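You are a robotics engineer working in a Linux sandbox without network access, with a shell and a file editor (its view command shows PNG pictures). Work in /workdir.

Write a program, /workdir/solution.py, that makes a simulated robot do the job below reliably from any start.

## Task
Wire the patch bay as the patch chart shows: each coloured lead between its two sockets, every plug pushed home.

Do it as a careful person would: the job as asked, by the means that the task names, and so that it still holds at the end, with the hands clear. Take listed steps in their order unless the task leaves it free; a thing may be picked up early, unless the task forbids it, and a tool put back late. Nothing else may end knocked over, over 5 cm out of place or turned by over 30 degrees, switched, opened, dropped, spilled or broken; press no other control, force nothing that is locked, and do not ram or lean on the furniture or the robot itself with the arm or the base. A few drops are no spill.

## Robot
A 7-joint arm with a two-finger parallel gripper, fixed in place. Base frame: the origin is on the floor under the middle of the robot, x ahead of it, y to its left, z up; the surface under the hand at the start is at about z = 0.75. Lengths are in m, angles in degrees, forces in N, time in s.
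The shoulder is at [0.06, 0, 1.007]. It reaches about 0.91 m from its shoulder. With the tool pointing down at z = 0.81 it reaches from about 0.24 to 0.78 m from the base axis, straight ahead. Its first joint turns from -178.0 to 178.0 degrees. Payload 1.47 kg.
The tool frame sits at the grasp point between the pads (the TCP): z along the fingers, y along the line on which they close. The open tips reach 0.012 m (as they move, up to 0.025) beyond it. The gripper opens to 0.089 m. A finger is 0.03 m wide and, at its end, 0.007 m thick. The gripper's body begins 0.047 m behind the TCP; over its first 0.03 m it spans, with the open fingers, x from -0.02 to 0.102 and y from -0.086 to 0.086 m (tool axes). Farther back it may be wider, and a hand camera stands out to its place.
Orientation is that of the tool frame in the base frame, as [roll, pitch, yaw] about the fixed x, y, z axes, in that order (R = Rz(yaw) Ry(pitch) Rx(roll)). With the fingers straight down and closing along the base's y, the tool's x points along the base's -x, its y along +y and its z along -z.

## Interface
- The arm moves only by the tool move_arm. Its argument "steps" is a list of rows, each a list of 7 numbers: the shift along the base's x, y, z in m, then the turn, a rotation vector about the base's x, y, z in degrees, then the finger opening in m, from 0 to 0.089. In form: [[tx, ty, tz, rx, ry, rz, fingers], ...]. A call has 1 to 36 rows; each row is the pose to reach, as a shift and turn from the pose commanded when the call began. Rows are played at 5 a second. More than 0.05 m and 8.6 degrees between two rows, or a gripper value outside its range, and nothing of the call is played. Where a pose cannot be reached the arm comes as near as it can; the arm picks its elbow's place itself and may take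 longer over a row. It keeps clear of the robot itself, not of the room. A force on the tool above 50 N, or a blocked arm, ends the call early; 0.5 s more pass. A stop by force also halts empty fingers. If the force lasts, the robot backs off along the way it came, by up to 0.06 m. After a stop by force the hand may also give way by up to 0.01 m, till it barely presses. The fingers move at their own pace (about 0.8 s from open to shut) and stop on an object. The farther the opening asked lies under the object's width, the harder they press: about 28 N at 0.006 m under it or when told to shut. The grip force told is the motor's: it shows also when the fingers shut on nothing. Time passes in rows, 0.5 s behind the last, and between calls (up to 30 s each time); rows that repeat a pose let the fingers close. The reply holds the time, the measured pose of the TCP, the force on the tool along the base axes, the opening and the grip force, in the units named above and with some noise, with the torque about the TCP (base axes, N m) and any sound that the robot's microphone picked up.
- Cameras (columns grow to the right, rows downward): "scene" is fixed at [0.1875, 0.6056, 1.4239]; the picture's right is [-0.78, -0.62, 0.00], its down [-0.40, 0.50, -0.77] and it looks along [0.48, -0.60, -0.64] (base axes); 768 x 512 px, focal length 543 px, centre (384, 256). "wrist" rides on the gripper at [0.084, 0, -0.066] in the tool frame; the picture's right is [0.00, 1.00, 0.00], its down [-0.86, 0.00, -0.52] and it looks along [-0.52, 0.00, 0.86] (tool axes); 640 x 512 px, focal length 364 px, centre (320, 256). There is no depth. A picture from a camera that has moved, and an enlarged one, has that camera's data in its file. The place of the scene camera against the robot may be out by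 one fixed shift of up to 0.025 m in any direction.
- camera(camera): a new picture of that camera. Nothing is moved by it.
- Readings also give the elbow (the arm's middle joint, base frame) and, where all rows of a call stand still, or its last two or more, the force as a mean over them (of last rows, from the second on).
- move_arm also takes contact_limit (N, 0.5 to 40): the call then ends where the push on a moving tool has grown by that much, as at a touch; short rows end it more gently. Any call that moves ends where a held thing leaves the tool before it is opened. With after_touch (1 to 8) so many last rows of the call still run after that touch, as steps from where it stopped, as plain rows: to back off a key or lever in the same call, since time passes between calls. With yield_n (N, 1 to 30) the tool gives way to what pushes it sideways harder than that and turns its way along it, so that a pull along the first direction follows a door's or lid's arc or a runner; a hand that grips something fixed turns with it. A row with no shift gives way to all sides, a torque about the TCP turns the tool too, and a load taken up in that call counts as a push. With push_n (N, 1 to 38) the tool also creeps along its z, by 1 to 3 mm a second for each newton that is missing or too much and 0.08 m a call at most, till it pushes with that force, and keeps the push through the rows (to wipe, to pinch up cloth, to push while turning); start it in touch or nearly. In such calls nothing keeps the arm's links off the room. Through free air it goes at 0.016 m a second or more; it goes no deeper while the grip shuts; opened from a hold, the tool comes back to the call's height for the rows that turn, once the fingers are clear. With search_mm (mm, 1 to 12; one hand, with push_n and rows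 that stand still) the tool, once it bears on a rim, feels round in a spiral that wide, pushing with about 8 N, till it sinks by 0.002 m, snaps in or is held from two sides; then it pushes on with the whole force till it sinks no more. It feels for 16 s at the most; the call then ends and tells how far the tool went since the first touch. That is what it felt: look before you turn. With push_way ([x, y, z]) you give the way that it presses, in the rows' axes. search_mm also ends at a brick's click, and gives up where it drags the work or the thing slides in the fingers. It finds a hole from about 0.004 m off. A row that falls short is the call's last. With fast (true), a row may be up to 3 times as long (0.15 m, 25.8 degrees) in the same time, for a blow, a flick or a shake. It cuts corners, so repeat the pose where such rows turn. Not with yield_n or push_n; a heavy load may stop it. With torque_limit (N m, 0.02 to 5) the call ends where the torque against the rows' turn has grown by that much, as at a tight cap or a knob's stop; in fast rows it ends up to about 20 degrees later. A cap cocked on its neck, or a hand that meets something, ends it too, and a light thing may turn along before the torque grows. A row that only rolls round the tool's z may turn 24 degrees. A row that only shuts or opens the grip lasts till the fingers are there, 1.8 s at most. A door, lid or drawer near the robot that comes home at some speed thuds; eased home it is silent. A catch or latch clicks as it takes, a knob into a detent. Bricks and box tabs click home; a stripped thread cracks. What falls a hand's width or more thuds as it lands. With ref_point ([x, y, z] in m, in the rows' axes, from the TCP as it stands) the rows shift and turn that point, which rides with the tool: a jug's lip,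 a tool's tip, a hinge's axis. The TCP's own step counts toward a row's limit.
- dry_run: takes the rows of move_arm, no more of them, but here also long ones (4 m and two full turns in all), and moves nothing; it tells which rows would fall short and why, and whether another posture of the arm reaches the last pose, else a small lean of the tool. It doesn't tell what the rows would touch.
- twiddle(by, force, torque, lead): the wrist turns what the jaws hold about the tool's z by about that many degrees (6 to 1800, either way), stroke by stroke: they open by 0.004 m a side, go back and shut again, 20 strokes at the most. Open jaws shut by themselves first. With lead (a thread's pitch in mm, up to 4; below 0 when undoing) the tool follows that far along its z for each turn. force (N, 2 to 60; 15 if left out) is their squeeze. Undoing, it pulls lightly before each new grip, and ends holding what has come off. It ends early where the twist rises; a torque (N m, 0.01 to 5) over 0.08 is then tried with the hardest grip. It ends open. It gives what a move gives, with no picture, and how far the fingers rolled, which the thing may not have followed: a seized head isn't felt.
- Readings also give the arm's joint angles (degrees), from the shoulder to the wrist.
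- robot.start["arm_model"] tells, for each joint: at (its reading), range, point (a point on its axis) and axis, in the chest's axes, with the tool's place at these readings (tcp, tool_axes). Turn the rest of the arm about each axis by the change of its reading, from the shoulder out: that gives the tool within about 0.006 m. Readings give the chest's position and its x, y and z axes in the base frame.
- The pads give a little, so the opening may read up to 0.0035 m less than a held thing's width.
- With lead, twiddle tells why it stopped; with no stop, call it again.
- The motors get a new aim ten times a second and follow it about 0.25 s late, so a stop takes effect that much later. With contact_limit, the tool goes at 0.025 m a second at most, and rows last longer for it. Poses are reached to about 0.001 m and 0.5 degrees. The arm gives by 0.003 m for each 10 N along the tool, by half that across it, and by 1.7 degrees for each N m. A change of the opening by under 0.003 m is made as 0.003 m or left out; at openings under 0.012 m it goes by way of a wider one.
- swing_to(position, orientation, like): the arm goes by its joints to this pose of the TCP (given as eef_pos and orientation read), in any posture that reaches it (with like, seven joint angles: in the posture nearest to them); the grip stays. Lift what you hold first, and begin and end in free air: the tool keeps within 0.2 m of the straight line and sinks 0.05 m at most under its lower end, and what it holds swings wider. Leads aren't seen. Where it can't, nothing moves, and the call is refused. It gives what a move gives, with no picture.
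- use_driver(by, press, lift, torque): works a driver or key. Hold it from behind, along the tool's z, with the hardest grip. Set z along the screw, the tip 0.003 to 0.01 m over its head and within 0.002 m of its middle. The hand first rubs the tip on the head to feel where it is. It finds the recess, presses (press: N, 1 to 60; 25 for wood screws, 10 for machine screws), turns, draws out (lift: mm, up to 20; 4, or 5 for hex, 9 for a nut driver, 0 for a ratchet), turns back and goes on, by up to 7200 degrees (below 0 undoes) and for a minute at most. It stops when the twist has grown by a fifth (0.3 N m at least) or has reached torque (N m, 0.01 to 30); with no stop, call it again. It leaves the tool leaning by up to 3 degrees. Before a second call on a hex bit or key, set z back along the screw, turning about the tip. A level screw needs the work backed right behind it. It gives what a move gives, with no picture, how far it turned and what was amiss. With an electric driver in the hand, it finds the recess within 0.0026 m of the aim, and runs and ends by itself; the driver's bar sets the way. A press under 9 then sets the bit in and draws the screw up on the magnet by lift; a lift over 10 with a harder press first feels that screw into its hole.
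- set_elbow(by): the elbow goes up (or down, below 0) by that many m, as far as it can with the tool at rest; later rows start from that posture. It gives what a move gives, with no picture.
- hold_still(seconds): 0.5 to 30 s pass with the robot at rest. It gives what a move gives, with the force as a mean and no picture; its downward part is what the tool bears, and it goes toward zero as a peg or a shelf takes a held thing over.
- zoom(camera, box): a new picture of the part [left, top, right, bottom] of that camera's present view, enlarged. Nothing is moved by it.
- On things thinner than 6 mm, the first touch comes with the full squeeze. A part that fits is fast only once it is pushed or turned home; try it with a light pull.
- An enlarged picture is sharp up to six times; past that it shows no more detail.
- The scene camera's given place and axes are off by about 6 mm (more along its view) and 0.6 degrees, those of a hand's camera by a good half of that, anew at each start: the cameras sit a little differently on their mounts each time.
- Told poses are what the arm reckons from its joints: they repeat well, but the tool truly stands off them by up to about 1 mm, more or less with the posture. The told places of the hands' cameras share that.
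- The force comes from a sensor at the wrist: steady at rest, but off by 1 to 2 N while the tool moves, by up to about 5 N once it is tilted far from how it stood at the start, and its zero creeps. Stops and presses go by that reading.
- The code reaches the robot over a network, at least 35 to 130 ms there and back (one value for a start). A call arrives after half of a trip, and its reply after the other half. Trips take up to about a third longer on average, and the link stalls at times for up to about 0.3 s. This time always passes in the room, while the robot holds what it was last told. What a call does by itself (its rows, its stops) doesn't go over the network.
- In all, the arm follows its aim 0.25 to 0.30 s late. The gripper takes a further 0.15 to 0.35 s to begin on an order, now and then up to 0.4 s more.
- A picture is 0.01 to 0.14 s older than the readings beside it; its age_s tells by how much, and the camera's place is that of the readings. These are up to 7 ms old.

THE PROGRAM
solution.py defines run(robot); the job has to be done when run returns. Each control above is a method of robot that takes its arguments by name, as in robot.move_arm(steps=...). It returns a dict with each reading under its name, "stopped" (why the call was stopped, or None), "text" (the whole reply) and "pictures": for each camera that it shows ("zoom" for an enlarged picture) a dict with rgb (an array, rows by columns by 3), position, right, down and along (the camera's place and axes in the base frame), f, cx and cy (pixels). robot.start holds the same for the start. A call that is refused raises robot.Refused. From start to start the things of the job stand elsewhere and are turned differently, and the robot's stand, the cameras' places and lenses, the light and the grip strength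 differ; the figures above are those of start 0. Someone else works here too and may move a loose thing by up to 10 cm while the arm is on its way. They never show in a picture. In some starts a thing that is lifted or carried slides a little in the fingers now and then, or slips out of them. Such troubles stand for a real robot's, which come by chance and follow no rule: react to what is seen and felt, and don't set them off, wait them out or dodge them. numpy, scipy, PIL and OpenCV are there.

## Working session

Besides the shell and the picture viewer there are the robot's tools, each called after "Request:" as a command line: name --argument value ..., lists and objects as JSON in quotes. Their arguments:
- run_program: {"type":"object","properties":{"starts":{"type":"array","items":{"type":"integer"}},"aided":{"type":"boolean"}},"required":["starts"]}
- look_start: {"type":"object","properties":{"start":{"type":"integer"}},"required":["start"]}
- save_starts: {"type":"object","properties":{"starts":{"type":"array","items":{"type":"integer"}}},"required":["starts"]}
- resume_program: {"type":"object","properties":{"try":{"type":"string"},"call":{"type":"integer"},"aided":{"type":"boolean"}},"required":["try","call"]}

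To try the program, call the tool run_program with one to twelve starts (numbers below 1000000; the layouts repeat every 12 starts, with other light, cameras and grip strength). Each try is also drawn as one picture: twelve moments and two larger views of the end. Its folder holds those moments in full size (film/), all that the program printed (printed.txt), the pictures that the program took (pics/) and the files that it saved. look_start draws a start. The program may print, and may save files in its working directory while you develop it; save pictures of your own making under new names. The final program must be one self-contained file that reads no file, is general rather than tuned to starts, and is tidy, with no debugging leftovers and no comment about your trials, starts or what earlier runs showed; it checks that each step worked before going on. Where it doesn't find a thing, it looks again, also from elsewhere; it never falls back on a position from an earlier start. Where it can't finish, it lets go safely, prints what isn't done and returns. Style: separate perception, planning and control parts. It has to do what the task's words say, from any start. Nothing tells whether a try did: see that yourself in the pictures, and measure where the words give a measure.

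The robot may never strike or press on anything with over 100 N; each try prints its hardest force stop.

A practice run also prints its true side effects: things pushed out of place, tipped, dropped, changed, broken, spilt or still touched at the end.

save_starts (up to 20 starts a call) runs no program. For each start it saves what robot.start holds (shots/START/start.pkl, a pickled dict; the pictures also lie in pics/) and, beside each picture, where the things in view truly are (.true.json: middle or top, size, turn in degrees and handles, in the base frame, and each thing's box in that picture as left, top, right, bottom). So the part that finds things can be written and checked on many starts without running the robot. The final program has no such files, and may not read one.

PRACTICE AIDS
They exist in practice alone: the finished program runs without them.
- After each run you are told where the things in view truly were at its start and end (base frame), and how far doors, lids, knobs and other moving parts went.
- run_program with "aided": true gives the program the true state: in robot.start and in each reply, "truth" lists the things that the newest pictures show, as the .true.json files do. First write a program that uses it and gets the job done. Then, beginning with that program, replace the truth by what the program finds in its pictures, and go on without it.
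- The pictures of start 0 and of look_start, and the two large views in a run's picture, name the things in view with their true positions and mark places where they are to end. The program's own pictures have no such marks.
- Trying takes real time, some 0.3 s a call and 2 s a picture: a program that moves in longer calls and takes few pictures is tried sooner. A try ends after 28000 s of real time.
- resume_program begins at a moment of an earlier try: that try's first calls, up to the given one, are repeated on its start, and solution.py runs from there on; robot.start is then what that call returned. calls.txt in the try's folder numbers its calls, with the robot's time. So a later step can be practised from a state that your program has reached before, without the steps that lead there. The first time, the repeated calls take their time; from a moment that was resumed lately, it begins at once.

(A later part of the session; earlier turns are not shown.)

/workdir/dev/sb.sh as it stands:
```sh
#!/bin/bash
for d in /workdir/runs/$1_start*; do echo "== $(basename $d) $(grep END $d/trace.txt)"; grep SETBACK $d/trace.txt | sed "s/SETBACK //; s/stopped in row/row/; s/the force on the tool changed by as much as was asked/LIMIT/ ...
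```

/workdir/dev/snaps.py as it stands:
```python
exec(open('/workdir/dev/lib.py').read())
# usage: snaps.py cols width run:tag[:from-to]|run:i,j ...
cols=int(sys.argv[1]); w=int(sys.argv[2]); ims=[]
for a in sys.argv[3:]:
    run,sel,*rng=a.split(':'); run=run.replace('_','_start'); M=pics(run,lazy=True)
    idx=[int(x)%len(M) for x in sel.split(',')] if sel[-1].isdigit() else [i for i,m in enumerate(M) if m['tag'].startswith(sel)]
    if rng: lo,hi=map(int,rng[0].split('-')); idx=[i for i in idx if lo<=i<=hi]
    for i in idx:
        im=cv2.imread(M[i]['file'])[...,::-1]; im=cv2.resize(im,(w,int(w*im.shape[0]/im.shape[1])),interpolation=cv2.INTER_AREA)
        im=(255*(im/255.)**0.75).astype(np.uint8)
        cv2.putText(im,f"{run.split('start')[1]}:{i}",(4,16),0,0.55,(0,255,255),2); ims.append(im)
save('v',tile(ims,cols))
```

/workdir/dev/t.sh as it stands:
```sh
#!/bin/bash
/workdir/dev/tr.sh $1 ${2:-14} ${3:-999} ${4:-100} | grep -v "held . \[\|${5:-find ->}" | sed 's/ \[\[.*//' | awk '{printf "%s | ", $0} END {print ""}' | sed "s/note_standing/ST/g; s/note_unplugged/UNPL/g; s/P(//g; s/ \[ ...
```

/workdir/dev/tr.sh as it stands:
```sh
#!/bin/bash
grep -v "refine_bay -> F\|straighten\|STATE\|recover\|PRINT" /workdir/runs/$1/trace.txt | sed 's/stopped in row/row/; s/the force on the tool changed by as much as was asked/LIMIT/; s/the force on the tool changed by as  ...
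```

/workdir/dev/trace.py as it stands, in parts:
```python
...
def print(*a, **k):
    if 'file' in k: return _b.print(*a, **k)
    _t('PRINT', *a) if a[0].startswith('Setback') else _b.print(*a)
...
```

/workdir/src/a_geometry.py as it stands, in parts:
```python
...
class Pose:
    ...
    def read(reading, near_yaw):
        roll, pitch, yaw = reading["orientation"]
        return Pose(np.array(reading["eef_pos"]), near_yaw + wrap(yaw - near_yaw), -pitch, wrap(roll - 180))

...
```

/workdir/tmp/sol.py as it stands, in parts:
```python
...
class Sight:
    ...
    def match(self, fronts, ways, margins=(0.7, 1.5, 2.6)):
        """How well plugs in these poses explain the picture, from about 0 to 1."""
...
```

Request:
run_program --starts '[135,147,159,171,183,141,153,165,177,189,133,138]'

```text
start 135: the program ran to its end; ended at 1995 s after 760 calls; force stops 0; side effects: none; picture: runs/050_start135/film.png
truly, at the start (base frame, m): green patch lead middle [0.539, 0.253, 0.756]; green plug middle [0.452, 0.337, 0.757], turned -123.0 degrees; green plug middle [0.424, 0.297, 0.757], turned -122.0 degrees; white patch lead middle [0.514, 0.224, 0.755]; white plug middle [0.398, 0.183, 0.757], turned -58.0 degrees; white plug middle [0.422, 0.144, 0.757], turned -61.0 degrees; red patch lead middle [0.707, 0.158, 0.753]; red plug middle [0.589, 0.189, 0.757], turned -94.0 degrees; red plug middle [0.586, 0.144, 0.757], turned -94.0 degrees; blue patch lead middle [0.535, -0.198, 0.753]; blue plug middle [0.426, -0.143, 0.757], turned -106.0 degrees; blue plug middle [0.414, -0.188, 0.757], turned -106.0 degrees; yellow patch lead middle [0.743, -0.328, 0.753]; yellow plug middle [0.622, -0.337, 0.757], turned -75.0 degrees;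 yellow plug middle [0.634, -0.382, 0.757], turned -75.0 degrees; purple patch lead middle [0.633, -0.527, 0.753]
truly, at the end (base frame, m): green patch lead middle [0.6, -0.034, 0.918]; green plug middle [0.585, 0.023, 0.813], turned -3.0 degrees; green plug middle [0.652, -0.047, 0.813], turned -171.0 degrees; white patch lead middle [0.593, -0.134, 0.917]; white plug middle [0.653, -0.119, 0.813], turned 180.0 degrees; white plug middle [0.587, -0.085, 0.813], turned 121.0 degrees; red patch lead middle [0.578, 0.022, 0.897]; red plug middle [0.65, 0.061, 0.813], turned -176.0 degrees; red plug middle [0.584, 0.059, 0.813], turned -164.0 degrees; blue patch lead middle [0.613, -0.173, 0.909]; blue plug middle [0.654, -0.155, 0.813], turned -133.0 degrees; blue plug middle [0.587, -0.121, 0.813], turned -142.0 degrees; yellow patch lead middle [0.607, -0.01, 0.928]; yellow plug middle [0.651, 0.025, 0.813], turned -178.0 degrees; yellow plug middle [0.585, -0.013, 0.813], turned -160.0 degrees; purple patch lead middle [0.618, -0.15, 0.927]
All leads are wired.
12 home 0 setbacks

start 147: the program ran to its end; ended at 2645 s after 942 calls; force stops 0; side effects: none; picture: runs/050_start147/film.png
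truly, at the start (base frame, m): green patch lead middle [0.539, 0.253, 0.756]; green plug middle [0.452, 0.337, 0.757], turned -123.0 degrees; green plug middle [0.424, 0.297, 0.757], turned -122.0 degrees; white patch lead middle [0.514, 0.224, 0.755]; white plug middle [0.398, 0.183, 0.757], turned -58.0 degrees; white plug middle [0.422, 0.144, 0.757], turned -61.0 degrees; red patch lead middle [0.707, 0.158, 0.753]; red plug middle [0.589, 0.189, 0.757], turned -94.0 degrees; red plug middle [0.586, 0.144, 0.757], turned -94.0 degrees; blue patch lead middle [0.535, -0.198, 0.753]; blue plug middle [0.426, -0.143, 0.757], turned -106.0 degrees; blue plug middle [0.414, -0.188, 0.757], turned -106.0 degrees; yellow patch lead middle [0.743, -0.328, 0.753]; yellow plug middle [0.622, -0.337, 0.757], turned -75.0 degrees; yellow plug middle [0.634, -0.382, 0.757], turned -75.0 degrees; purple patch lead middle [0.633, -0.527, 0.753]
truly, at the end (base frame, m): green patch lead middle [0.57, -0.048, 0.889]; green plug middle [0.626, -0.043, 0.813], turned 174.0 degrees; green plug middle [0.574, 0.039, 0.813], turned -114.0 degrees; white patch lead middle [0.574, -0.144, 0.896]; white plug middle [0.614, -0.114, 0.813], turned -178.0 degrees; white plug middle [0.555, -0.067, 0.813], turned -113.0 degrees; red patch lead middle [0.605, 0.031, 0.92]; red plug middle [0.646, 0.063, 0.813], turned 173.0 degrees; red plug middle [0.581, 0.075, 0.813], turned -144.0 degrees; blue patch lead middle [0.613, -0.11, 0.853]; blue plug middle [0.549, -0.102, 0.813], turned -51.0 degrees; blue plug middle [0.607, -0.149, 0.813], turned 44.0 degrees; yellow patch lead middle [0.608, -0.011, 0.926]; yellow plug middle [0.639, 0.028, 0.813], turned 177.0 degrees; yellow plug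 middle [0.568, 0.004, 0.813], turned -61.0 degrees; purple patch lead middle [0.585, -0.142, 0.926]
All leads are wired.
12 home 0 setbacks

start 159: the program ran to its end; ended at 2816 s after 983 calls; force stops 0; side effects: none; picture: runs/050_start159/film.png
truly, at the start (base frame, m): green patch lead middle [0.539, 0.253, 0.756]; green plug middle [0.452, 0.337, 0.757], turned -123.0 degrees; green plug middle [0.424, 0.297, 0.757], turned -122.0 degrees; white patch lead middle [0.514, 0.224, 0.755]; white plug middle [0.398, 0.183, 0.757], turned -58.0 degrees; white plug middle [0.422, 0.144, 0.757], turned -61.0 degrees; red patch lead middle [0.707, 0.158, 0.753]; red plug middle [0.589, 0.189, 0.757], turned -94.0 degrees; red plug middle [0.586, 0.144, 0.757], turned -94.0 degrees; blue plug middle [0.426, -0.143, 0.757], turned -106.0 degrees; blue plug middle [0.414, -0.188, 0.757], turned -106.0 degrees; yellow patch lead middle [0.743, -0.328, 0.753]
truly, at the end (base frame, m): green patch lead middle [0.583, -0.047, 0.875]; green plug middle [0.573, 0.04, 0.813], turned -58.0 degrees; green plug middle [0.625, -0.043, 0.813], turned 91.0 degrees; white patch lead middle [0.565, -0.104, 0.926]; white plug middle [0.553, -0.066, 0.813], turned 3.0 degrees; white plug middle [0.611, -0.113, 0.813], turned -25.0 degrees; red patch lead middle [0.606, 0.033, 0.921]; red plug middle [0.645, 0.063, 0.813], turned 174.0 degrees; red plug middle [0.58, 0.076, 0.813], turned -151.0 degrees; blue patch lead middle [0.601, -0.104, 0.852]; blue plug middle [0.546, -0.101, 0.813], turned -33.0 degrees; blue plug middle [0.604, -0.149, 0.813], turned 94.0 degrees; yellow patch lead middle [0.599, -0.03, 0.886]; yellow plug middle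 [0.638, 0.028, 0.813], turned 170.0 degrees; yellow plug middle [0.567, 0.005, 0.813], turned -22.0 degrees; purple patch lead middle [0.56, -0.125, 0.926]
All leads are wired.
12 home 1 setbacks

start 171: the program ran to its end; ended at 2094 s after 780 calls; force stops 0; side effects: none; picture: runs/050_start171/film.png
truly, at the start (base frame, m): green patch lead middle [0.539, 0.253, 0.756]; green plug middle [0.452, 0.337, 0.757], turned -123.0 degrees; green plug middle [0.424, 0.297, 0.757], turned -122.0 degrees; white patch lead middle [0.514, 0.224, 0.755]; white plug middle [0.398, 0.183, 0.757], turned -58.0 degrees; white plug middle [0.422, 0.144, 0.757], turned -61.0 degrees; red patch lead middle [0.707, 0.158, 0.753]; red plug middle [0.589, 0.189, 0.757], turned -94.0 degrees; red plug middle [0.586, 0.144, 0.757], turned -94.0 degrees; blue patch lead middle [0.535, -0.198, 0.753]; blue plug middle [0.426, -0.143, 0.757], turned -106.0 degrees; blue plug middle [0.414, -0.188, 0.757], turned -106.0 degrees; yellow patch lead middle [0.743, -0.328, 0.753]; yellow plug middle [0.622, -0.337, 0.757], turned -75.0 degrees; yellow plug middle [0.634, -0.382, 0.757], turned -75.0 degrees; purple patch lead middle [0.633, -0.527, 0.753]
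truly, at the end (base frame, m): green patch lead middle [0.581, -0.051, 0.89]; green plug middle [0.633, -0.041, 0.813], turned 172.0 degrees; green plug middle [0.576, 0.038, 0.813], turned -113.0 degrees; white patch lead middle [0.584, -0.145, 0.9]; white plug middle [0.625, -0.113, 0.813], turned 176.0 degrees; white plug middle [0.563, -0.07, 0.813], turned -126.0 degrees; red patch lead middle [0.607, 0.034, 0.922]; red plug middle [0.645, 0.066, 0.813], turned -171.0 degrees; red plug middle [0.58, 0.073, 0.813], turned -169.0 degrees; blue patch lead middle [0.579, -0.177, 0.897]; blue plug middle [0.621, -0.149, 0.813], turned 127.0 degrees; blue plug middle [0.559, -0.105, 0.813], turned 157.0 degrees; yellow patch lead middle [0.606, -0.03, 0.885]; yellow plug middle [0.641, 0.03, 0.813], turned 174.0 degrees; yellow plug middle [0.572, 0.002, 0.813], turned -18.0 degrees; purple patch lead middle [0.587, -0.129, 0.929]
All leads are wired.
12 home 0 setbacks

start 183: the program ran to its end; ended at 3043 s after 1034 calls; force stops 0; side effects: none; picture: runs/050_start183/film.png
truly, at the start (base frame, m): green patch lead middle [0.539, 0.253, 0.756]; green plug middle [0.452, 0.337, 0.757], turned -123.0 degrees; green plug middle [0.424, 0.297, 0.757], turned -122.0 degrees; white patch lead middle [0.514, 0.224, 0.755]; white plug middle [0.398, 0.183, 0.757], turned -58.0 degrees; white plug middle [0.422, 0.144, 0.757], turned -61.0 degrees; red patch lead middle [0.707, 0.158, 0.753]; red plug middle [0.589, 0.189, 0.757], turned -94.0 degrees; red plug middle [0.586, 0.144, 0.757], turned -94.0 degrees; blue patch lead middle [0.535, -0.198, 0.753]; blue plug middle [0.426, -0.143, 0.757], turned -106.0 degrees; blue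 plug middle [0.414, -0.188, 0.757], turned -106.0 degrees; yellow patch lead middle [0.743, -0.328, 0.753]; yellow plug middle [0.622, -0.337, 0.757], turned -75.0 degrees; yellow plug middle [0.634, -0.382, 0.757], turned -75.0 degrees; purple patch lead middle [0.633, -0.527, 0.753]
truly, at the end (base frame, m): green patch lead middle [0.603, -0.014, 0.898]; green plug middle [0.574, 0.04, 0.813], turned 152.0 degrees; green plug middle [0.626, -0.043, 0.813], turned 65.0 degrees; white patch lead middle [0.571, -0.146, 0.874]; white plug middle [0.613, -0.114, 0.813], turned 155.0 degrees; white plug middle [0.555, -0.066, 0.813], turned -147.0 degrees; red patch lead middle [0.603, 0.036, 0.922]; red plug middle [0.645, 0.063, 0.813], turned 171.0 degrees; red plug middle [0.581, 0.075, 0.813], turned -172.0 degrees; blue patch lead middle [0.58, -0.118, 0.865]; blue plug middle [0.548, -0.102, 0.813], turned 3.0 degrees; blue plug middle [0.607, -0.149, 0.813], turned -178.0 degrees; yellow patch lead middle [0.604, -0.008, 0.927]; yellow plug middle [0.639, 0.028, 0.813], turned 173.0 degrees; yellow plug middle [0.568, 0.004, 0.813], turned -87.0 degrees; purple patch lead middle [0.572, -0.134, 0.927]
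All leads are wired.
12 home 1 setbacks

start 141: the program ran to its end; ended at 2711 s after 992 calls; force stops 2, the hardest at 74 N; side effects: none; picture: runs/050_start141/film.png
truly, at the start (base frame, m): green patch lead middle [0.7, 0.326, 0.753]; green plug middle [0.58, 0.303, 0.757], turned -68.0 degrees; green plug middle [0.598, 0.26, 0.757], turned -68.0 degrees; white patch lead middle [0.648, 0.157, 0.753]; white plug middle [0.536, 0.207, 0.757], turned -103.0 degrees; white plug middle [0.526, 0.162, 0.757], turned -103.0 degrees; red patch lead middle [0.541, -0.031, 0.753]; red plug middle [0.452, 0.052, 0.757], turned -122.0 degrees; red plug middle [0.427, 0.014, 0.757], turned -122.0 degrees; blue patch lead middle [0.523, -0.304, 0.754]; blue plug middle [0.452, -0.245, 0.757], turned -67.0 degrees; blue plug middle [0.47, -0.287, 0.757], turned -67.0 degrees; yellow patch lead middle [0.553, -0.436, 0.753]; yellow plug middle [0.441, -0.387, 0.757], turned -103.0 degrees; yellow plug middle [0.431, -0.432, 0.757], turned -103.0 degrees; purple patch lead middle [0.604, -0.516, 0.753]
truly, at the end (base frame, m): green patch lead middle [0.594, -0.059, 0.89]; green plug middle [0.65, -0.046, 0.813], turned -180.0 degrees; green plug middle [0.586, 0.027, 0.813], turned -108.0 degrees; white patch lead middle [0.612, -0.158, 0.886]; white plug middle [0.649, -0.118, 0.813], turned -179.0 degrees; white plug middle [0.584, -0.081, 0.813], turned -107.0 degrees; red patch lead middle [0.64, 0.043, 0.865]; red plug middle [0.586, 0.063, 0.813], turned 30.0 degrees; red plug middle [0.652, 0.062, 0.813], turned -180.0 degrees; blue patch lead middle [0.637, -0.109, 0.842]; blue plug middle [0.648, -0.155, 0.813], turned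 177.0 degrees; blue plug middle [0.583, -0.117, 0.813], turned 2.0 degrees; yellow patch lead middle [0.624, -0.017, 0.926]; yellow plug middle [0.652, 0.026, 0.813], turned -173.0 degrees; yellow plug middle [0.585, -0.009, 0.813], turned -65.0 degrees; purple patch lead middle [0.637, -0.153, 0.921]
All leads are wired.
12 home 6 setbacks

start 153: the program ran to its end; ended at 2398 s after 875 calls; force stops 0; side effects: none; picture: runs/050_start153/film.png
truly, at the start (base frame, m): green patch lead middle [0.7, 0.326, 0.753]; green plug middle [0.58, 0.303, 0.757], turned -68.0 degrees; green plug middle [0.598, 0.26, 0.757], turned -68.0 degrees; white patch lead middle [0.648, 0.157, 0.753]; white plug middle [0.536, 0.207, 0.757], turned -103.0 degrees; white plug middle [0.526, 0.162, 0.757], turned -103.0 degrees; red patch lead middle [0.541, -0.031, 0.753]; red plug middle [0.452, 0.052, 0.757], turned -122.0 degrees; red plug middle [0.427, 0.014, 0.757], turned -122.0 degrees; blue patch lead middle [0.523, -0.304, 0.754]; blue plug middle [0.452, -0.245, 0.757], turned -67.0 degrees; blue plug middle [0.47, -0.287, 0.757], turned -67.0 degrees; yellow patch lead middle [0.553, -0.436, 0.753]; yellow plug middle [0.441, -0.387, 0.757], turned -103.0 degrees; yellow plug middle [0.431, -0.432, 0.757], turned -103.0 degrees; purple patch lead middle [0.604, -0.516, 0.753]
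truly, at the end (base frame, m): green patch lead middle [0.593, -0.158, 0.888]; green plug middle [0.65, -0.145, 0.813], turned 178.0 degrees; green plug middle [0.586, -0.072, 0.813], turned -107.0 degrees; white patch lead middle [0.61, -0.26, 0.879]; white plug middle [0.648, -0.217, 0.813], turned -177.0 degrees; white plug middle [0.583, -0.18, 0.813], turned -143.0 degrees; red patch lead middle [0.619, -0.063, 0.922]; red plug middle [0.652, -0.038, 0.813], turned 164.0 degrees; red plug middle [0.586, -0.036, 0.813], turned -167.0 degrees; blue patch lead middle [0.608, -0.278, 0.849]; blue plug middle [0.582, -0.216, 0.813], turned 49.0 degrees; blue plug middle [0.648, -0.253, 0.813], turned -171.0 degrees; yellow patch lead middle [0.626, -0.118, 0.925]; yellow plug middle [0.651, -0.073, 0.813], turned -179.0 degrees; yellow plug middle [0.585, -0.108, 0.813], turned -47.0 degrees; purple patch lead middle [0.624, -0.249, 0.926]
All leads are wired.
12 home 0 setbacks

start 165: the program ran to its end; ended at 2273 s after 833 calls; force stops 0; side effects: none; picture: runs/050_start165/film.png
truly, at the start (base frame, m): green patch lead middle [0.7, 0.326, 0.753]; green plug middle [0.58, 0.303, 0.757], turned -68.0 degrees; green plug middle [0.598, 0.26, 0.757], turned -68.0 degrees; white patch lead middle [0.648, 0.157, 0.753]; white plug middle [0.536, 0.207, 0.757], turned -103.0 degrees; white plug middle [0.526, 0.162, 0.757], turned -103.0 degrees; red patch lead middle [0.541, -0.031, 0.753]; red plug middle [0.452, 0.052, 0.757], turned -122.0 degrees; red plug middle [0.427, 0.014, 0.757], turned -122.0 degrees; blue patch lead middle [0.523, -0.304, 0.754]; blue plug middle [0.452, -0.245, 0.757], turned -67.0 degrees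; blue plug middle [0.47, -0.287, 0.757], turned -67.0 degrees; yellow patch lead middle [0.553, -0.436, 0.753]; yellow plug middle [0.441, -0.387, 0.757], turned -103.0 degrees; yellow plug middle [0.431, -0.432, 0.757], turned -103.0 degrees; purple patch lead middle [0.604, -0.516, 0.753]
truly, at the end (base frame, m): green patch lead middle [0.6, -0.162, 0.887]; green plug middle [0.65, -0.145, 0.813], turned 178.0 degrees; green plug middle [0.586, -0.072, 0.813], turned -107.0 degrees; white patch lead middle [0.61, -0.259, 0.882]; white plug middle [0.649, -0.217, 0.817], turned 168.0 degrees; white plug middle [0.584, -0.18, 0.813], turned -137.0 degrees; red patch lead middle [0.61, -0.059, 0.924]; red plug middle [0.653, -0.037, 0.813], turned 153.0 degrees; red plug middle [0.587, -0.036, 0.813], turned -168.0 degrees; blue patch lead middle [0.636, -0.226, 0.852]; blue plug middle [0.648, -0.253, 0.813], turned 177.0 degrees; blue plug middle [0.583, -0.216, 0.813], turned 6.0 degrees; yellow patch lead middle [0.622, -0.139, 0.885]; yellow plug middle [0.652, -0.073, 0.813], turned -176.0 degrees; yellow plug middle [0.585, -0.108, 0.813], turned -15.0 degrees; purple patch lead middle [0.63, -0.246, 0.925]
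All leads are wired.
12 home 0 setbacks

start 177: the program ran to its end; ended at 2306 s after 852 calls; force stops 0; side effects: none; picture: runs/050_start177/film.png
truly, at the start (base frame, m): green patch lead middle [0.7, 0.326, 0.753]; green plug middle [0.58, 0.303, 0.757], turned -68.0 degrees; green plug middle [0.598, 0.26, 0.757], turned -68.0 degrees; white patch lead middle [0.648, 0.157, 0.753]; white plug middle [0.536, 0.207, 0.757], turned -103.0 degrees; white plug middle [0.526, 0.162, 0.757], turned -103.0 degrees; red patch lead middle [0.541, -0.031, 0.753]; red plug middle [0.452, 0.052, 0.757], turned -122.0 degrees; red plug middle [0.427, 0.014, 0.757], turned -122.0 degrees; blue patch lead middle [0.523, -0.304, 0.754]; blue plug middle [0.452, -0.245, 0.757], turned -67.0 degrees; blue plug middle [0.47, -0.287, 0.757], turned -67.0 degrees; yellow patch lead middle [0.553, -0.436, 0.753]; yellow plug middle [0.441, -0.387, 0.757], turned -103.0 degrees; yellow plug middle [0.431, -0.432, 0.757], turned -103.0 degrees; purple patch lead middle [0.604, -0.516, 0.753]
truly, at the end (base frame, m): green patch lead middle [0.605, -0.163, 0.887]; green plug middle [0.655, -0.146, 0.813], turned 179.0 degrees; green plug middle [0.59, -0.073, 0.813], turned -108.0 degrees; white patch lead middle [0.615, -0.259, 0.883]; white plug middle [0.653, -0.218, 0.813], turned -170.0 degrees; white plug middle [0.588, -0.181, 0.813], turned -108.0 degrees; red patch lead middle [0.628, -0.076, 0.918]; red plug middle [0.656, -0.038, 0.813], turned -139.0 degrees; red plug middle [0.59, -0.037, 0.813], turned -131.0 degrees; blue patch lead middle [0.612, -0.277, 0.848]; blue plug middle [0.587, -0.217, 0.813], turned 52.0 degrees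; blue plug middle [0.653, -0.254, 0.813], turned -172.0 degrees; yellow patch lead middle [0.626, -0.137, 0.89]; yellow plug middle [0.656, -0.074, 0.813], turned -175.0 degrees; yellow plug middle [0.589, -0.109, 0.813], turned -21.0 degrees; purple patch lead middle [0.631, -0.251, 0.926]
All leads are wired.
12 home 0 setbacks

start 189: the program ran to its end; ended at 2683 s after 953 calls; force stops 0; side effects: none; picture: runs/050_start189/film.png
truly, at the start (base frame, m): green patch lead middle [0.7, 0.326, 0.753]; green plug middle [0.58, 0.303, 0.757], turned -68.0 degrees; green plug middle [0.598, 0.26, 0.757], turned -68.0 degrees; white patch lead middle [0.648, 0.157, 0.753]; white plug middle [0.536, 0.207, 0.757], turned -103.0 degrees; white plug middle [0.526, 0.162, 0.757], turned -103.0 degrees; red patch lead middle [0.541, -0.031, 0.753]; red plug middle [0.452, 0.052, 0.757], turned -122.0 degrees; red plug middle [0.427, 0.014, 0.757], turned -122.0 degrees; blue patch lead middle [0.523, -0.304, 0.754]; blue plug middle [0.452, -0.245, 0.757], turned -67.0 degrees; blue plug middle [0.47, -0.287, 0.757], turned -67.0 degrees; yellow patch lead middle [0.553, -0.436, 0.753]; yellow plug middle [0.441, -0.387, 0.757], turned -103.0 degrees; yellow plug middle [0.431, -0.432, 0.757], turned -103.0 degrees; purple patch lead middle [0.604, -0.516, 0.753]
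truly, at the end (base frame, m): green patch lead middle [0.58, -0.169, 0.884]; green plug middle [0.635, -0.148, 0.813], turned -178.0 degrees; green plug middle [0.564, -0.081, 0.813], turned -142.0 degrees; white patch lead middle [0.609, -0.259, 0.896]; white plug middle [0.64, -0.22, 0.813], turned -175.0 degrees; white plug middle [0.572, -0.189, 0.813], turned -101.0 degrees; red patch lead middle [0.598, -0.059, 0.874]; red plug middle [0.628, -0.04, 0.813], turned -130.0 degrees; red plug middle [0.562, -0.045, 0.813], turned 160.0 degrees; blue patch lead middle [0.627, -0.213, 0.841]; blue plug middle [0.643, -0.256, 0.813], turned -175.0 degrees; blue plug middle [0.574, -0.224, 0.813], turned 15.0 degrees; yellow patch lead middle [0.602, -0.118, 0.928]; yellow plug middle [0.63, -0.076, 0.813], turned -176.0 degrees; yellow plug middle [0.567, -0.117, 0.813], turned -68.0 degrees; purple patch lead middle [0.622, -0.249, 0.926]
All leads are wired.
12 home 0 setbacks

start 133: the program ran to its end; ended at 2194 s after 787 calls; force stops 0; side effects: none; picture: runs/050_start133/film.png
truly, at the start (base frame, m): green patch lead middle [0.55, 0.426, 0.753]; green plug middle [0.435, 0.385, 0.757], turned -60.0 degrees; green plug middle [0.458, 0.346, 0.757], turned -60.0 degrees; white patch lead middle [0.765, 0.256, 0.753]; white plug middle [0.653, 0.304, 0.757], turned -102.0 degrees; white plug middle [0.643, 0.259, 0.757], turned -102.0 degrees; red patch lead middle [0.518, 0.136, 0.753]; red plug middle [0.411, 0.134, 0.757], turned -97.0 degrees; red plug middle [0.405, 0.089, 0.757], turned -97.0 degrees; blue patch lead middle [0.697, -0.282, 0.753]; blue plug middle [0.58, -0.246, 0.757], turned -97.0 degrees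; blue plug middle [0.575, -0.291, 0.757], turned -97.0 degrees; yellow patch lead middle [0.569, -0.403, 0.753]; yellow plug middle [0.471, -0.333, 0.757], turned -118.0 degrees; yellow plug middle [0.449, -0.374, 0.757], turned -118.0 degrees; purple patch lead middle [0.724, -0.445, 0.753]
truly, at the end (base frame, m): green patch lead middle [0.547, -0.042, 0.887]; green plug middle [0.603, -0.022, 0.813], turned -177.0 degrees; green plug middle [0.534, 0.047, 0.813], turned -163.0 degrees; white patch lead middle [0.561, -0.124, 0.911]; white plug middle [0.605, -0.094, 0.813], turned -175.0 degrees; white plug middle [0.538, -0.061, 0.813], turned -146.0 degrees; red patch lead middle [0.577, 0.046, 0.908]; red plug middle [0.598, 0.086, 0.813], turned -163.0 degrees; red plug middle [0.532, 0.083, 0.813], turned -134.0 degrees; blue patch lead middle [0.562, -0.17, 0.892]; blue plug middle [0.607, -0.13, 0.813], turned 180.0 degrees; blue plug middle [0.539, -0.097, 0.813], turned -105.0 degrees; yellow patch lead middle [0.587, 0.007, 0.922]; yellow plug middle [0.6, 0.05, 0.813], turned 180.0 degrees; yellow plug middle [0.535, 0.011, 0.813], turned -18.0 degrees; purple patch lead middle [0.553, -0.112, 0.925]
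All leads are wired.
12 home 0 setbacks

start 138: the program ran to its end; ended at 2400 s after 879 calls; force stops 0; side effects: none; picture: runs/050_start138/film.png
truly, at the start (base frame, m): green patch lead middle [0.717, 0.452, 0.753]; green plug middle [0.599, 0.42, 0.757], turned -64.0 degrees; green plug middle [0.62, 0.378, 0.757], turned -64.0 degrees; white patch lead middle [0.56, 0.287, 0.755]; white plug middle [0.445, 0.292, 0.759], turned 79.0 degrees; white plug middle [0.445, 0.252, 0.757], turned 113.0 degrees; red patch lead middle [0.562, 0.211, 0.753]; red plug middle [0.446, 0.171, 0.757], turned -62.0 degrees; red plug middle [0.467, 0.137, 0.757], turned -63.0 degrees; blue patch lead middle [0.6, -0.25, 0.753]; blue plug middle [0.48, -0.224, 0.757], turned -88.0 degrees; blue plug middle [0.481, -0.27, 0.757], turned -88.0 degrees; yellow patch lead middle [0.651, -0.407, 0.753]; yellow plug middle [0.55, -0.339, 0.757], turned -114.0 degrees; yellow plug middle [0.532, -0.381, 0.757], turned -111.0 degrees; purple patch lead middle [0.719, -0.474, 0.757]
truly, at the end (base frame, m): green patch lead middle [0.623, -0.067, 0.862]; green plug middle [0.67, -0.045, 0.813], turned -176.0 degrees; green plug middle [0.604, 0.027, 0.813], turned -107.0 degrees; white patch lead middle [0.612, -0.151, 0.88]; white plug middle [0.67, -0.117, 0.813], turned -13.0 degrees; white plug middle [0.604, -0.081, 0.813], turned 57.0 degrees; red patch lead middle [0.646, 0.008, 0.902]; red plug middle [0.67, 0.063, 0.813], turned -179.0 degrees; red plug middle [0.604, 0.063, 0.813], turned -107.0 degrees; blue patch lead middle [0.624, -0.193, 0.879]; blue plug middle [0.67, -0.153, 0.813], turned 177.0 degrees; blue plug middle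 [0.604, -0.117, 0.813], turned -100.0 degrees; yellow patch lead middle [0.665, -0.044, 0.889]; yellow plug middle [0.67, 0.027, 0.813], turned -180.0 degrees; yellow plug middle [0.604, -0.009, 0.813], turned -53.0 degrees; purple patch lead middle [0.621, -0.136, 0.923]
All leads are wired.
12 home 2 setbacks
```

```bash
cd /workdir; dev/sb.sh 050 130
```

```text
== 050_start133 #176 END 12 home 0 setbacks 2193.5
== 050_start135 #168 END 12 home 0 setbacks 1995.1
== 050_start138 #190 END 12 home 2 setbacks 2400.1
#162 row 3: LIMIT [insert_second, regrip] 
#182 row 10: LIMIT [press_again, _press, press_home, let_go] 
== 050_start141 #215 END 12 home 6 setbacks 2710.9
#102 a pose is out of reach [insert_second, insert, _press, press_home, push_down, play] 
#103 row 2: LIMIT [press_again, approach, go_home, travel] 
#104 a pose is out of reach [press_again, approach, travel, move, play] 
#105 a pose is out of reach [press_again, _press, press_home, grasp_standing, move_until_touch, move, play] 
#106 a pose is out of reach [press_again, approach, travel, move, play] 
#107 the plug has fallen out of the socket [press_again, _press, press_home, grasp_standing] 
== 050_start147 #202 END 12 home 0 setbacks 2644.6
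== 050_start153 #191 END 12 home 0 setbacks 2398.3
== 050_start159 #215 END 12 home 1 setbacks 2816.0
#120 a pose is out of reach [press_again, approach, travel, move, play] 
== 050_start165 #182 END 12 home 0 setbacks 2272.8
== 050_start171 #171 END 12 home 0 setbacks 2093.6
== 050_start177 #186 END 12 home 0 setbacks 2306.3
== 050_start183 #228 END 12 home 1 setbacks 3042.7
#132 row 4: LIMIT [move_lead, pick_up, shut_on, move_until_touch] 
== 050_start189 #209 END 12 home 0 setbacks 2682.7
```

```bash
cd /workdir && grep -n -B14 -A4 "HEIGHT 5 " runs/050_start165/moves.txt | sed 's/\[[-0-9., ]*\] \[\(.\(mean\|heard\)\)/[\1/; s/.push_way.: .0, 0, -1., //' | cut -c1-260; grep "standing_height" runs/050_start165/trace.txt | awk '{printf "%s ",$NF}'; echo; grep -h HEIGHT runs/050_*/trace.txt | awk '$4>1.3'; grep -n "ST\b\|HEIGHT 5 " runs/050_start165/trace.txt
```

```text
346-834.2 62 move_arm {'steps': 7, 'contact_limit': 8} [0.6499, -0.1963, 0.8658] [-179.7, 40.7, 88.8] [-0.3, 1.2, -0.9] 0.014 ['mean force: [-0.3, 1.21, -0.83]']
347-838.2 62 move_arm {'steps': 3, 'push_n': 10.17, 'search_mm': 4} [0.65, -0.1956, 0.8434] [-179.1, 42.2, 89.0] [-0.2, 0.7, 0.0] 0.014 ['mean force: [-1.24, 1.23, 2.98]', 'the tool went since the first touch: [0.0005, 0.001, -0.007]', 'stopped in row 3: it sa
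348-None 63 zoom {'camera': 'wrist', 'box': [220, 180, 420, 510]} None None None None None ['1.55 times; it has an f, cx and cy of its own']
349---    held 2 [-0.7  0.   0. ] 0.1 s41
350--- note_standing 5 white 0.0116
351-839.7 63 move_arm {'steps': 3} [0.65, -0.1956, 0.8434] [-179.1, 42.2, 89.0] [-0.3, 1.0, -0.6] 0.0207 ['mean force: [-0.3, 0.9, -0.38]']
352-842.2 63 move_arm {'steps': 9, 'contact_limit': 7} [0.6486, -0.2158, 0.8513] [179.9, 35.1, 89.1] [-0.3, 1.1, -0.6] 0.0207 [-9.6, 34.6, -0.7, 93.8, -43.7, 54.3, -72.0] 
353-843.4 63 move_arm {'steps': 3} [0.6487, -0.2162, 0.8516] [179.9, 35.1, 89.1] [-0.2, 1.2, -0.6] 0.0207 ['mean force: [-0.19, 1.19, -0.76]']
354-845.2 63 move_arm {'steps': 3} [0.6488, -0.2161, 0.8516] [179.9, 35.1, 89.1] [-0.3, 0.8, -0.4] 0.014 ['mean force: [-0.18, 0.98, -0.55]']
355-848.6 63 move_arm {'steps': 14, 'push_n': 22.24, 'yield_n': 1} [0.6488, -0.2165, 0.8432] [-180.0, 34.8, 88.8] [-0.5, -0.3, 21.5] 0.014 ['mean force: [-2.72, 1.06, 17.14]']
356-850.9 63 move_arm {'steps': 8, 'push_n': 27.24, 'yield_n': 1} [0.6487, -0.2171, 0.8375] [-179.8, 34.9, 88.9] [-2.6, 0.6, 26.1] 0.0137 ['mean force: [-1.63, 0.11, 24.13]']
357-853.1 63 move_arm {'steps': 8, 'push_n': 1.0, 'yield_n': 1} [0.6488, -0.217, 0.8383] [-179.8, 35.0, 89.1] [1.3, 1.2, 1.9] 0.0137 ['mean force: [3.17, -0.18, 5.9]']
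358-None 64 zoom {'camera': 'wrist', 'box': [220, 180, 420, 510]} None None None None None ['1.55 times; it has an f, cx and cy of its own']
359---    held 2 [-3.2  0.3 -3.8] 0.1 s35
360:-- HEIGHT 5 3.3
361-854.8 64 move_arm {'steps': 3} [0.6479, -0.2168, 0.8375] [-179.6, 35.4, 89.3] [0.9, 1.1, 2.1] 0.0207 ['mean force: [1.13, 1.15, 1.92]']
362-856.9 64 move_arm {'steps': 4, 'contact_limit': 7} [0.6472, -0.1967, 0.8652] [-179.5, 35.4, 89.3] [-0.4, 1.0, -0.9] 0.0204 [-7.8, 33.0, -0.2, 93.9, -43.1, 57.2, -71.6] 
363-864.1 64 move_arm {'steps': 17, 'contact_limit': 7} [0.6497, -0.102, 1.0007] [-179.5, 35.4, 89.3] [-0.4, 0.6, -0.5] 0.0204 [0.1, 25.0, 3.9, 83.7, -37.8, 78.1, -75.2] 
364-None 65 zoom {'camera': 'scene', 'box': [229, 145, 552, 361]} None None None None None ['2.37 times; it has an f, cx and cy of its own']
0.0000 0.0000 0.0000 0.0000 0.0000 0.0000 0.0000 0.0000 0.0040 0.0000 0.0000 0.0000 
#182 HEIGHT 3 4.2
#119 HEIGHT 4 3.5
#122 HEIGHT 4 3.2
#64 HEIGHT 5 3.3
#198 HEIGHT 10 1.5
70:#64 HEIGHT 5 3.3
```

```bash
cd /workdir && dev/t.sh 050_start141 92 125 100; awk '$2>=100 && $2<=107 || /SETB/' runs/050_start141/moves.txt | sed "s/move_arm //; s/.push_way.: .0, 0, -1., //; s/'steps': //; s/'contact_limit'/cl/; s/'mean force[^]]*]'//" | cut -c1-230 | head -48
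```

```text
#92 ST 4 purple 0.011 | #93 HEIGHT 4 0.0 | #95 insert_second purple [0.433 -0.134 0.757] az133 dr-1 | #99 REGRIP 3 [-4.7 0. -5.2] 8.2 s29 | #102 ST 15 purple 0.011 | #102 SETBACK a pose is out of reach [insert_second, insert, _press, press_home, push_down, | #103 SETBACK row 2: LIMIT [press_again, approach, go_home, travel, move] | #104 SETBACK a pose is out of reach [press_again, approach, travel, move, play] | #105 SETBACK a pose is out of reach [press_again, _press, press_home, grasp_standing, move_ | #106 SETBACK a pose is out of reach [press_again, approach, travel, move, play] | #107 UNPL 15 | #107 SETBACK the plug has fallen out of the socket [press_again, _press, press_home, grasp_st | #108 find_bay | #117 move_lead red [0.338 0.217 0.758] az138 dr1 | 
None 100 camera {'camera': 'wrist'} None None None None None ['taken']
None 101 zoom {'camera': 'wrist', 'box': [220, 180, 420, 510]} None None None None None ['1.55 times; it has an f, cx and cy of its own']
1267.4 101 {7, cl: 8} [0.5614, -0.2905, 0.8624] [179.8, 28.5, 172.6] [-0.2, -0.2, 0.4] 0.0137 [-102.2, 49.9, 73.5, 119.9, -67.6, 31.5, -163.2] []
1271.3 101 {3, 'push_n': 11.34, 'search_mm': 4} [0.5608, -0.2914, 0.8406] [-179.6, 30.0, 173.0] [0.6, -1.0, 1.6] 0.0137 [-100.3, 50.4, 69.0, 120.5, -72.5, 26.8, -160.2] [, 'the tool went since the first touch: [-0.0008, 0.0002, -0
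None 102 zoom {'camera': 'wrist', 'box': [220, 180, 420, 510]} None None None None None ['1.55 times; it has an f, cx and cy of its own']
1273.0 102 {3} [0.5608, -0.2914, 0.8406] [-179.6, 30.0, 173.0] [-0.2, -0.1, 0.7] 0.0204 [-100.3, 50.4, 69.0, 120.5, -72.5, 26.9, -160.3] []
1275.4 102 {9, cl: 7} [0.5761, -0.2942, 0.8495] [-179.9, 34.0, -174.7] [-0.3, -0.4, 0.4] 0.0204 [-106.6, 83.8, 87.3, 115.7, -88.2, 51.0, -175.5] ['out of reach, approached as far as the arm can: row 9 (row 9: joint 7 at its end (1
1276.6 102 {3} [0.5763, -0.2938, 0.8495] [-179.9, 34.0, -174.6] [-0.4, -0.3, 0.5] 0.0204 [-106.5, 83.7, 87.3, 115.7, -88.2, 50.9, -175.4] []
1278.2 102 {3} [0.5763, -0.2942, 0.8495] [-179.8, 34.0, -174.6] [-0.2, -1.1, 0.8] 0.014 [-106.5, 83.7, 87.3, 115.7, -88.3, 50.9, -175.4] []
1281.7 102 {14, 'push_n': 23.5, 'yield_n': 1} [0.5761, -0.2944, 0.838] [-179.8, 34.5, -174.4] [-0.7, 0.1, 23.7] 0.014 [-106.5, 84.1, 85.5, 115.7, -89.2, 49.0, -175.7] [, 'heard: snap']
1282.5 102 {8, 'push_n': 1.5, 'yield_n': 1} [0.5761, -0.2945, 0.8379] [-179.8, 34.5, -174.4] [-0.2, 0.0, 23.2] 0.014 [-106.7, 86.1, 86.5, 115.7, -90.6, 50.8, -175.7] ['out of reach, approached as far as the arm can: row 1 (row 1: 
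-- SETBACK a pose is out of reach ['insert_second', 'insert', '_press', 'press_home', 'push_down', 'play']
None 103 zoom {'camera': 'scene', 'box': [227, 117, 673, 414]} None None None None None ['1.72 times; it has an f, cx and cy of its own']
1284.6 103 {3} [0.5761, -0.2945, 0.838] [-179.8, 34.5, -174.4] [-0.4, -0.1, 0.9] 0.0204 [-106.8, 85.7, 86.3, 115.8, -90.3, 50.4, -175.6] []
1285.9 103 {4, cl: 7} [0.576, -0.2945, 0.838] [-179.8, 34.5, -174.4] [-0.4, -0.2, 0.7] 0.0204 [-106.8, 85.7, 86.3, 115.8, -90.3, 50.4, -175.6] ['out of reach, approached as far as the arm can: row 1 (row 1: joint 7 at its end (1 i
1286.7 103 {12, cl: 7} [0.576, -0.2945, 0.838] [-179.8, 34.5, -174.4] [-0.3, 0.1, 0.6] 0.0204 [-106.8, 85.7, 86.3, 115.8, -90.3, 50.4, -175.6] ['out of reach, approached as far as the arm can: row 1 (row 1: joint 7 at its end (1 i
1287.5 103 {30, cl: 6} [0.576, -0.2945, 0.838] [-179.8, 34.5, -174.4] [-0.3, -0.1, 0.8] 0.0204 [-106.8, 85.7, 86.3, 115.8, -90.3, 50.4, -175.6] ['out of reach, approached as far as the arm can: row 1 (row 1: joint 7 at its end (1 
1288.5 103 {5, cl: 8} [0.576, -0.2945, 0.838] [-179.8, 34.5, -174.4] [-0.4, -0.1, 0.5] 0.0204 [-106.8, 85.7, 86.3, 115.8, -90.3, 50.4, -175.6] ['out of reach, approached as far as the arm can: row 1 (row 1: joint 7 at its end (1 i
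1289.4 103 {5, cl: 8} [0.5761, -0.2945, 0.838] [-179.8, 34.5, -174.4] [-0.5, -0.1, 0.5] 0.0204 [-106.8, 85.7, 86.3, 115.8, -90.3, 50.4, -175.6] ['out of reach, approached as far as the arm can: row 1 (row 1: joint 7 at its end (1 
1291.1 103 swing_to {'position': [0.44, 0.0, 1.08], 'like': [0.0, -10.0, 0.0, 115.0, 0.0, 80.0, 0.0], 'orientation': [-180.0, -20.0, 0.0]} [0.5958, -0.1963, 0.8355] [179.7, 21.5, 173.6] [-1.1, 10.1, 3.4] 0.0213 [-91.0, 60.5, 78.8,
1292.6 103 swing_to {'position': [0.44, 0.0, 1.08], 'like': [0.0, -10.0, 0.0, 115.0, 0.0, 80.0, 0.0], 'orientation': [-180.0, -20.0, 0.0]} [0.5903, -0.1852, 0.8337] [-178.2, 15.5, 161.4] [-3.0, -0.5, 4.2] 0.0252 [-83.2, 49.8, 73.2
1293.6 103 {1} [0.5901, -0.1863, 0.8337] [-178.2, 15.5, 161.3] [-2.1, -1.7, 3.9] 0.0221 [-83.3, 49.7, 73.2, 115.8, -70.1, 50.6, -135.8] [, 'stops so far: 2, the hardest at 74 N']
1295.2 103 {13, cl: 8} [0.5819, -0.1834, 0.8385] [-177.9, 14.7, 154.5] [-1.7, -1.7, 0.4] 0.0216 [-83.0, 46.8, 73.3, 116.7, -68.1, 51.8, -128.9] ['stops so far: 2, the hardest at 74 N', "stopped in row 2: the force on the tool chan
-- SETBACK stopped in row 2: the force on the tool changed by as much as was asked ['press_again', 'approach', 'go_home', 'travel', 'move']
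None 104 zoom {'camera': 'scene', 'box': [227, 117, 673, 414]} None None None None None ['1.72 times; it has an f, cx and cy of its own']
1297.3 104 {4, cl: 7} [0.5752, -0.1774, 0.8731] [-178.0, 14.8, 154.5] [-0.3, 0.3, 0.9] 0.0213 [-87.1, 43.6, 79.0, 117.9, -63.5, 53.9, -131.0] ['stops so far: 2, the hardest at 74 N']
1301.3 104 {9, cl: 7} [0.5571, -0.1654, 0.9551] [-177.9, 14.8, 154.5] [-0.6, -0.2, 0.9] 0.0213 [-97.5, 39.6, 94.4, 117.7, -54.5, 62.0, -135.3] ['stops so far: 2, the hardest at 74 N']
1315.1 104 {18, cl: 6} [0.4407, 0.0001, 1.0806] [-177.9, 14.8, 154.6] [-0.4, -0.1, 0.8] 0.0213 [-113.3, 43.7, 138.5, 126.1, -41.1, 83.9, -119.2] ['stops so far: 2, the hardest at 74 N']
1320.0 104 {21} [0.4404, 0.0011, 1.0812] [-179.8, -20.2, -0.2] [-0.7, 0.1, 1.0] 0.0213 [-143.0, 40.9, 153.0, 135.4, -24.2, 63.4, 20.5] ['stops so far: 2, the hardest at 74 N']
1324.7 104 swing_to {'position': [0.44, 0.0, 1.08], 'like': [0.0, -10.0, 0.0, 115.0, 0.0, 80.0, 0.0], 'orientation': [-180.0, -20.0, 0.0]} [0.4398, 0.0001, 1.0803] [-179.8, -19.9, 0.0] [-0.4, 0.1, 0.8] 0.0213 [-0.1, -35.3, 0.0, 13
1325.6 104 {1} [0.4397, -0.0002, 1.0799] [-179.9, -19.8, 0.0] [-0.2, 0.0, 0.9] 0.0213 [-0.1, -35.3, 0.0, 136.4, 0.2, 59.0, -0.2] [, 'stops so far: 2, the hardest at 74 N']
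1326.4 104 {1} [0.4396, -0.0002, 1.0799] [179.8, -20.2, 0.1] [-0.4, -0.2, 1.0] 0.0213 [-0.2, -35.6, 0.3, 136.8, 0.0, 58.6, -0.1] ['stops so far: 2, the hardest at 74 N']
1328.5 104 {3} [0.4921, -0.0875, 1.0332] [179.9, -6.8, 0.6] [-0.5, 0.1, 0.8] 0.0213 [-2.8, -12.7, -8.5, 121.0, -0.6, 65.0, -11.5] ['stops so far: 2, the hardest at 74 N']
1335.0 104 {4, cl: 8} [0.5616, -0.2046, 0.9714] [179.8, 11.4, 1.8] [-0.6, 0.0, 1.3] 0.0213 [-9.6, 23.2, -13.5, 84.9, 0.4, 82.8, -24.4] ['stops so far: 2, the hardest at 74 N']
1340.2 104 {3, cl: 8} [0.6053, -0.2767, 0.9315] [179.8, 22.5, 2.5] [-0.7, 0.3, 1.3] 0.0213 [-19.4, 62.5, -13.4, 26.2, 0.5, 111.6, -30.2] ['out of reach, approached as far as the arm can: row 3 (row 3: the arm is stretched; short b
-- SETBACK a pose is out of reach ['press_again', 'approach', 'travel', 'move', 'play']
None 105 zoom {'camera': 'scene', 'box': [227, 117, 673, 414]} None None None None None ['1.72 times; it has an f, cx and cy of its own']
1341.1 105 {4, cl: 7} [0.6046, -0.2765, 0.9338] [179.8, 22.6, 2.5] [-0.7, 0.1, 1.4] 0.0213 [-19.7, 63.9, -13.7, 23.2, 0.9, 113.3, -30.2] ['out of reach, approached as far as the arm can: row 1 (row 1: the arm is stretched; short b
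1346.9 105 {13, cl: 7} [0.5502, -0.2308, 1.0425] [179.8, 22.6, 2.5] [-0.6, 0.5, 1.2] 0.0213 [-12.4, 36.6, -15.4, 53.2, -2.0, 111.0, -29.4] ['stops so far: 2, the hardest at 74 N']
1358.8 105 {16, cl: 6} [0.44, 0.0004, 1.0801] [179.8, 22.6, 2.5] [-0.7, 0.3, 1.1] 0.0213 [6.4, 0.6, -5.8, 96.0, -0.9, 106.0, -2.0] ['stops so far: 2, the hardest at 74 N']
1360.7 105 {6} [0.44, 0.0001, 1.0802] [179.7, -20.1, 0.3] [-0.4, 0.0, 0.9] 0.0213 [5.2, -35.6, -3.9, 136.6, -3.5, 58.8, 2.7] ['stops so far: 2, the hardest at 74 N']
1361.5 105 {1} [0.44, 0.0001, 1.0803] [179.8, -20.1, 0.2] [-0.4, 0.1, 0.6] 0.0213 [5.2, -35.6, -3.9, 136.6, -3.5, 58.8, 2.7] [, 'stops so far: 2, the hardest at 74 N']
1362.3 105 {1} [0.44, 0.0001, 1.0802] [179.8, -20.1, 0.3] [-0.4, 0.3, 0.9] 0.0213 [5.2, -35.6, -3.9, 136.6, -3.5, 58.8, 2.7] [, 'stops so far: 2, the hardest at 74 N']
1364.8 105 {9} [0.4754, -0.1112, 1.0196] [180.0, 0.6, 69.0] [-0.4, 0.5, 1.3] 0.0213 [16.3, -10.5, -28.7, 118.1, -5.9, 71.3, -79.0] ['stops so far: 2, the hardest at 74 N']
1370.7 105 {9, cl: 8} [0.5099, -0.2221, 0.9586] [179.9, 21.4, 137.2] [-1.1, -0.1, 1.1] 0.0213 [14.6, -7.2, -38.5, 131.6, -19.3, 35.0, -147.7] ['stops so far: 2, the hardest at 74 N']
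1374.2 105 {5, cl: 8} [0.5306, -0.283, 0.9245] [-179.7, 32.8, 175.5] [-0.5, -0.1, 1.2] 0.0213 [62.8, -41.7, -95.0, 128.4, -53.9, 26.7, -174.9] ['stops so far: 2, the hardest at 74 N']
1375.4 105 {1, cl: 8} [0.5342, -0.2955, 0.9179] [-179.9, 35.1, -176.6] [-0.3, 0.1, 0.6] 0.0213 [63.8, -76.7, -85.4, 122.8, -79.0, 51.6, -175.6] ['stops so far: 2, the hardest at 74 N']
1377.0 105 {33, cl: 7} [0.5386, -0.2953, 0.911] [-179.9, 35.0, -175.5] [-0.4, 0.1, 1.1] 0.0213 [66.9, -92.9, -79.2, 121.6, -89.5, 65.8, -175.6] ['out of reach, approached as far as the arm can: row 5 (row 5: joint 7 at its end (1 
```

```bash
cd /workdir && cat > tmp/q.py <<'EOF'
import re,glob,numpy as np,collections
pat=re.compile(r"^(\S+) (\d+) (move_arm|swing_to) (\{.*?\}) (\[.*?\]) (\[.*?\]) (\[.*?\]) (\S+) (\[.*?\]) (.*)")
zs=[];out=collections.defaultdict(list); oor=collections.Counter(); near=collections.Counter()
for d in sorted(glob.glob('runs/04[38]_start*')+glob.glob('runs/050_*')):
    prev=None; ctx=''; L=open(d+'/moves.txt').read().splitlines(); s=int(d.split('start')[1])
    for i,l in enumerate(L):
        if re.match(r'-- (move_lead|insert_|reseat|unplug|inspect|recover|STATE)',l): ctx=' '.join(l.split()[1:3]) if 'STATE' not in l else 'look'
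        if l.startswith('-- note_standing 15') and prev: a=prev
        if l.startswith('-- HEIGHT 15'): out[s%12].append(f"{a[1]:.0f}/{prev[1]:.0f}:{a[2]:.0f}/{prev[2]:.0f}")
        m=pat.match(l)
        if not m: continue
        p,o,j=eval(m[5]),eval(m[6]),eval(m[9])
        if m[3]=='swing_to' and prev: zs.append(round(prev[0],2))
        if 'out of reach' in m[10] and s!=141: oor[ctx,re.search(r'\(row \d+: ([a-z 0-9]+)',m[10])[1]]+=1
        if abs(j[6])>170 and s!=141: near[ctx.split(' ')[0],s]+=1
        prev=(p[2],(o[2]-np.degrees(np.arctan2(p[1],p[0]))+90)%360-90,j[6])
print(sorted(zs)[:12]); 
for k in sorted(out): print(k,*out[k][:7])
print(oor); print(near)
EOF
python3 tmp/q.py; python3 dev/snaps.py 6 320 050_165:61,64,65 050_159:116,119,122;  for r in 165 159 141; do grep STATE runs/050_start$r/trace.txt | tr '\n' ' ' | sed 's/ STATE /:/g' | cut -c1-200; echo; done
```

```text
[0.84, 0.84, 1.04, 1.04, 1.04, 1.04, 1.04, 1.04, 1.04, 1.04, 1.04, 1.04]
0 180/195:-129/-156
1 185/215:-116/-175 122/124:-78/-85 185/215:-130/-107
2 191/206:-138/-158 191/206:-134/-161
3 191/206:-138/-170 183/198:-116/-151 185/199:-147/-160 178/193:-114/-135 167/197:-66/-72 186/201:-145/-160 167/198:-83/-96
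4 116/132:-80/-94 182/196:-135/-152
5 191/206:-140/-160 187/216:-120/-107
6 193/208:-152/-172 187/202:-145/-165 187/202:-132/-166
7 110/126:-67/-84 183/198:-125/-139
8 198/212:-148/-174 187/215:-127/-175
9 128/144:-85/-110 205/149:-166/-134 0/137:17/-130 196/210:-151/-175 195/210:-155/-175 196/210:-158/-175 202/212:-161/-175
10 116/117:-72/-77 178/207:-114/-160
11 109/126:-76/-93 183/198:-152/-161
Counter({('insert_second purple', 'joint 7 at its end '): 11, ('recover', 'the arm would meet the robot'): 2, ('recover', 'joint 7 at its end '): 2, ('recover', 'the arm is stretched'): 2, ('look', 'joint 1'): 1, ('move_lead purple', 'the arm would meet the robot'): 1, ('move_lead yellow', 'the arm would meet the robot'): 1, ('look', 'the arm is stretched'): 1})
Counter({('insert_second', 189): 18, ('insert_second', 116): 13, ('insert_second', 129): 13, ('insert_second', 165): 13, ('insert_second', 177): 13, ('insert_second', 153): 12, ('insert_second', 109): 9, ('insert_second', 111): 9, ('insert_second', 114): 9, ('insert_second', 128): 9, ('insert_second', 183): 7, ('insert_second', 126): 6, ('insert_second', 138): 6, ('insert_second', 135): 5, ('insert_second', 171): 5, ('insert_second', 120): 4, ('insert_second', 122): 4, ('insert_second', 125): 4, ('recover', 129): 4, ('insert_second', 131): 4, ('insert_second', 123): 3, ('insert_second', 110): 2, ('insert_second', 113): 2, ('insert_second', 130): 2, ('insert_second', 133): 2, ('', 147): 2, ('insert_second', 147): 2, ('insert_second', 159): 2, ('look', 189): 2, ('look', 109): 1, ('move_lead', 111): 1, ('insert_second', 117): 1, ('insert_second', 124): 1, ('look', 128): 1, ('look', 129): 1, ('look', 153): 1, ('look', 177): 1})
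#13:35 #14:39 #21:83 #31:145 #41:184 #51:233 #56:257 #65:295 #75:344 #80:368 #89:405 #99:453 #104:477 #113:514 #123:562 #128:583 #137:621 #147:671 #152:695 #157:716 #166:755 

#13:34 #18:73 #24:97 #33:132 #35:157 #40:178 #45:200 #54:235 #64:282 #69:305 #70:311 #86:368 #95:408 #106:462 #111:486 #120:526 #121:537 #123:554 #136:614 #141:639 #150:676 #162:727 #167:754 #176:793 

#13:35 #14:39 #21:84 #31:145 #41:184 #46:210 #56:257 #61:278 #70:315 #80:363 #85:387 #94:424 #103:477 #104:485 #105:495 #106:507 #107:517 #108:531 #116:552 #134:608 #136:625 #141:648 #150:685 #160:733
```

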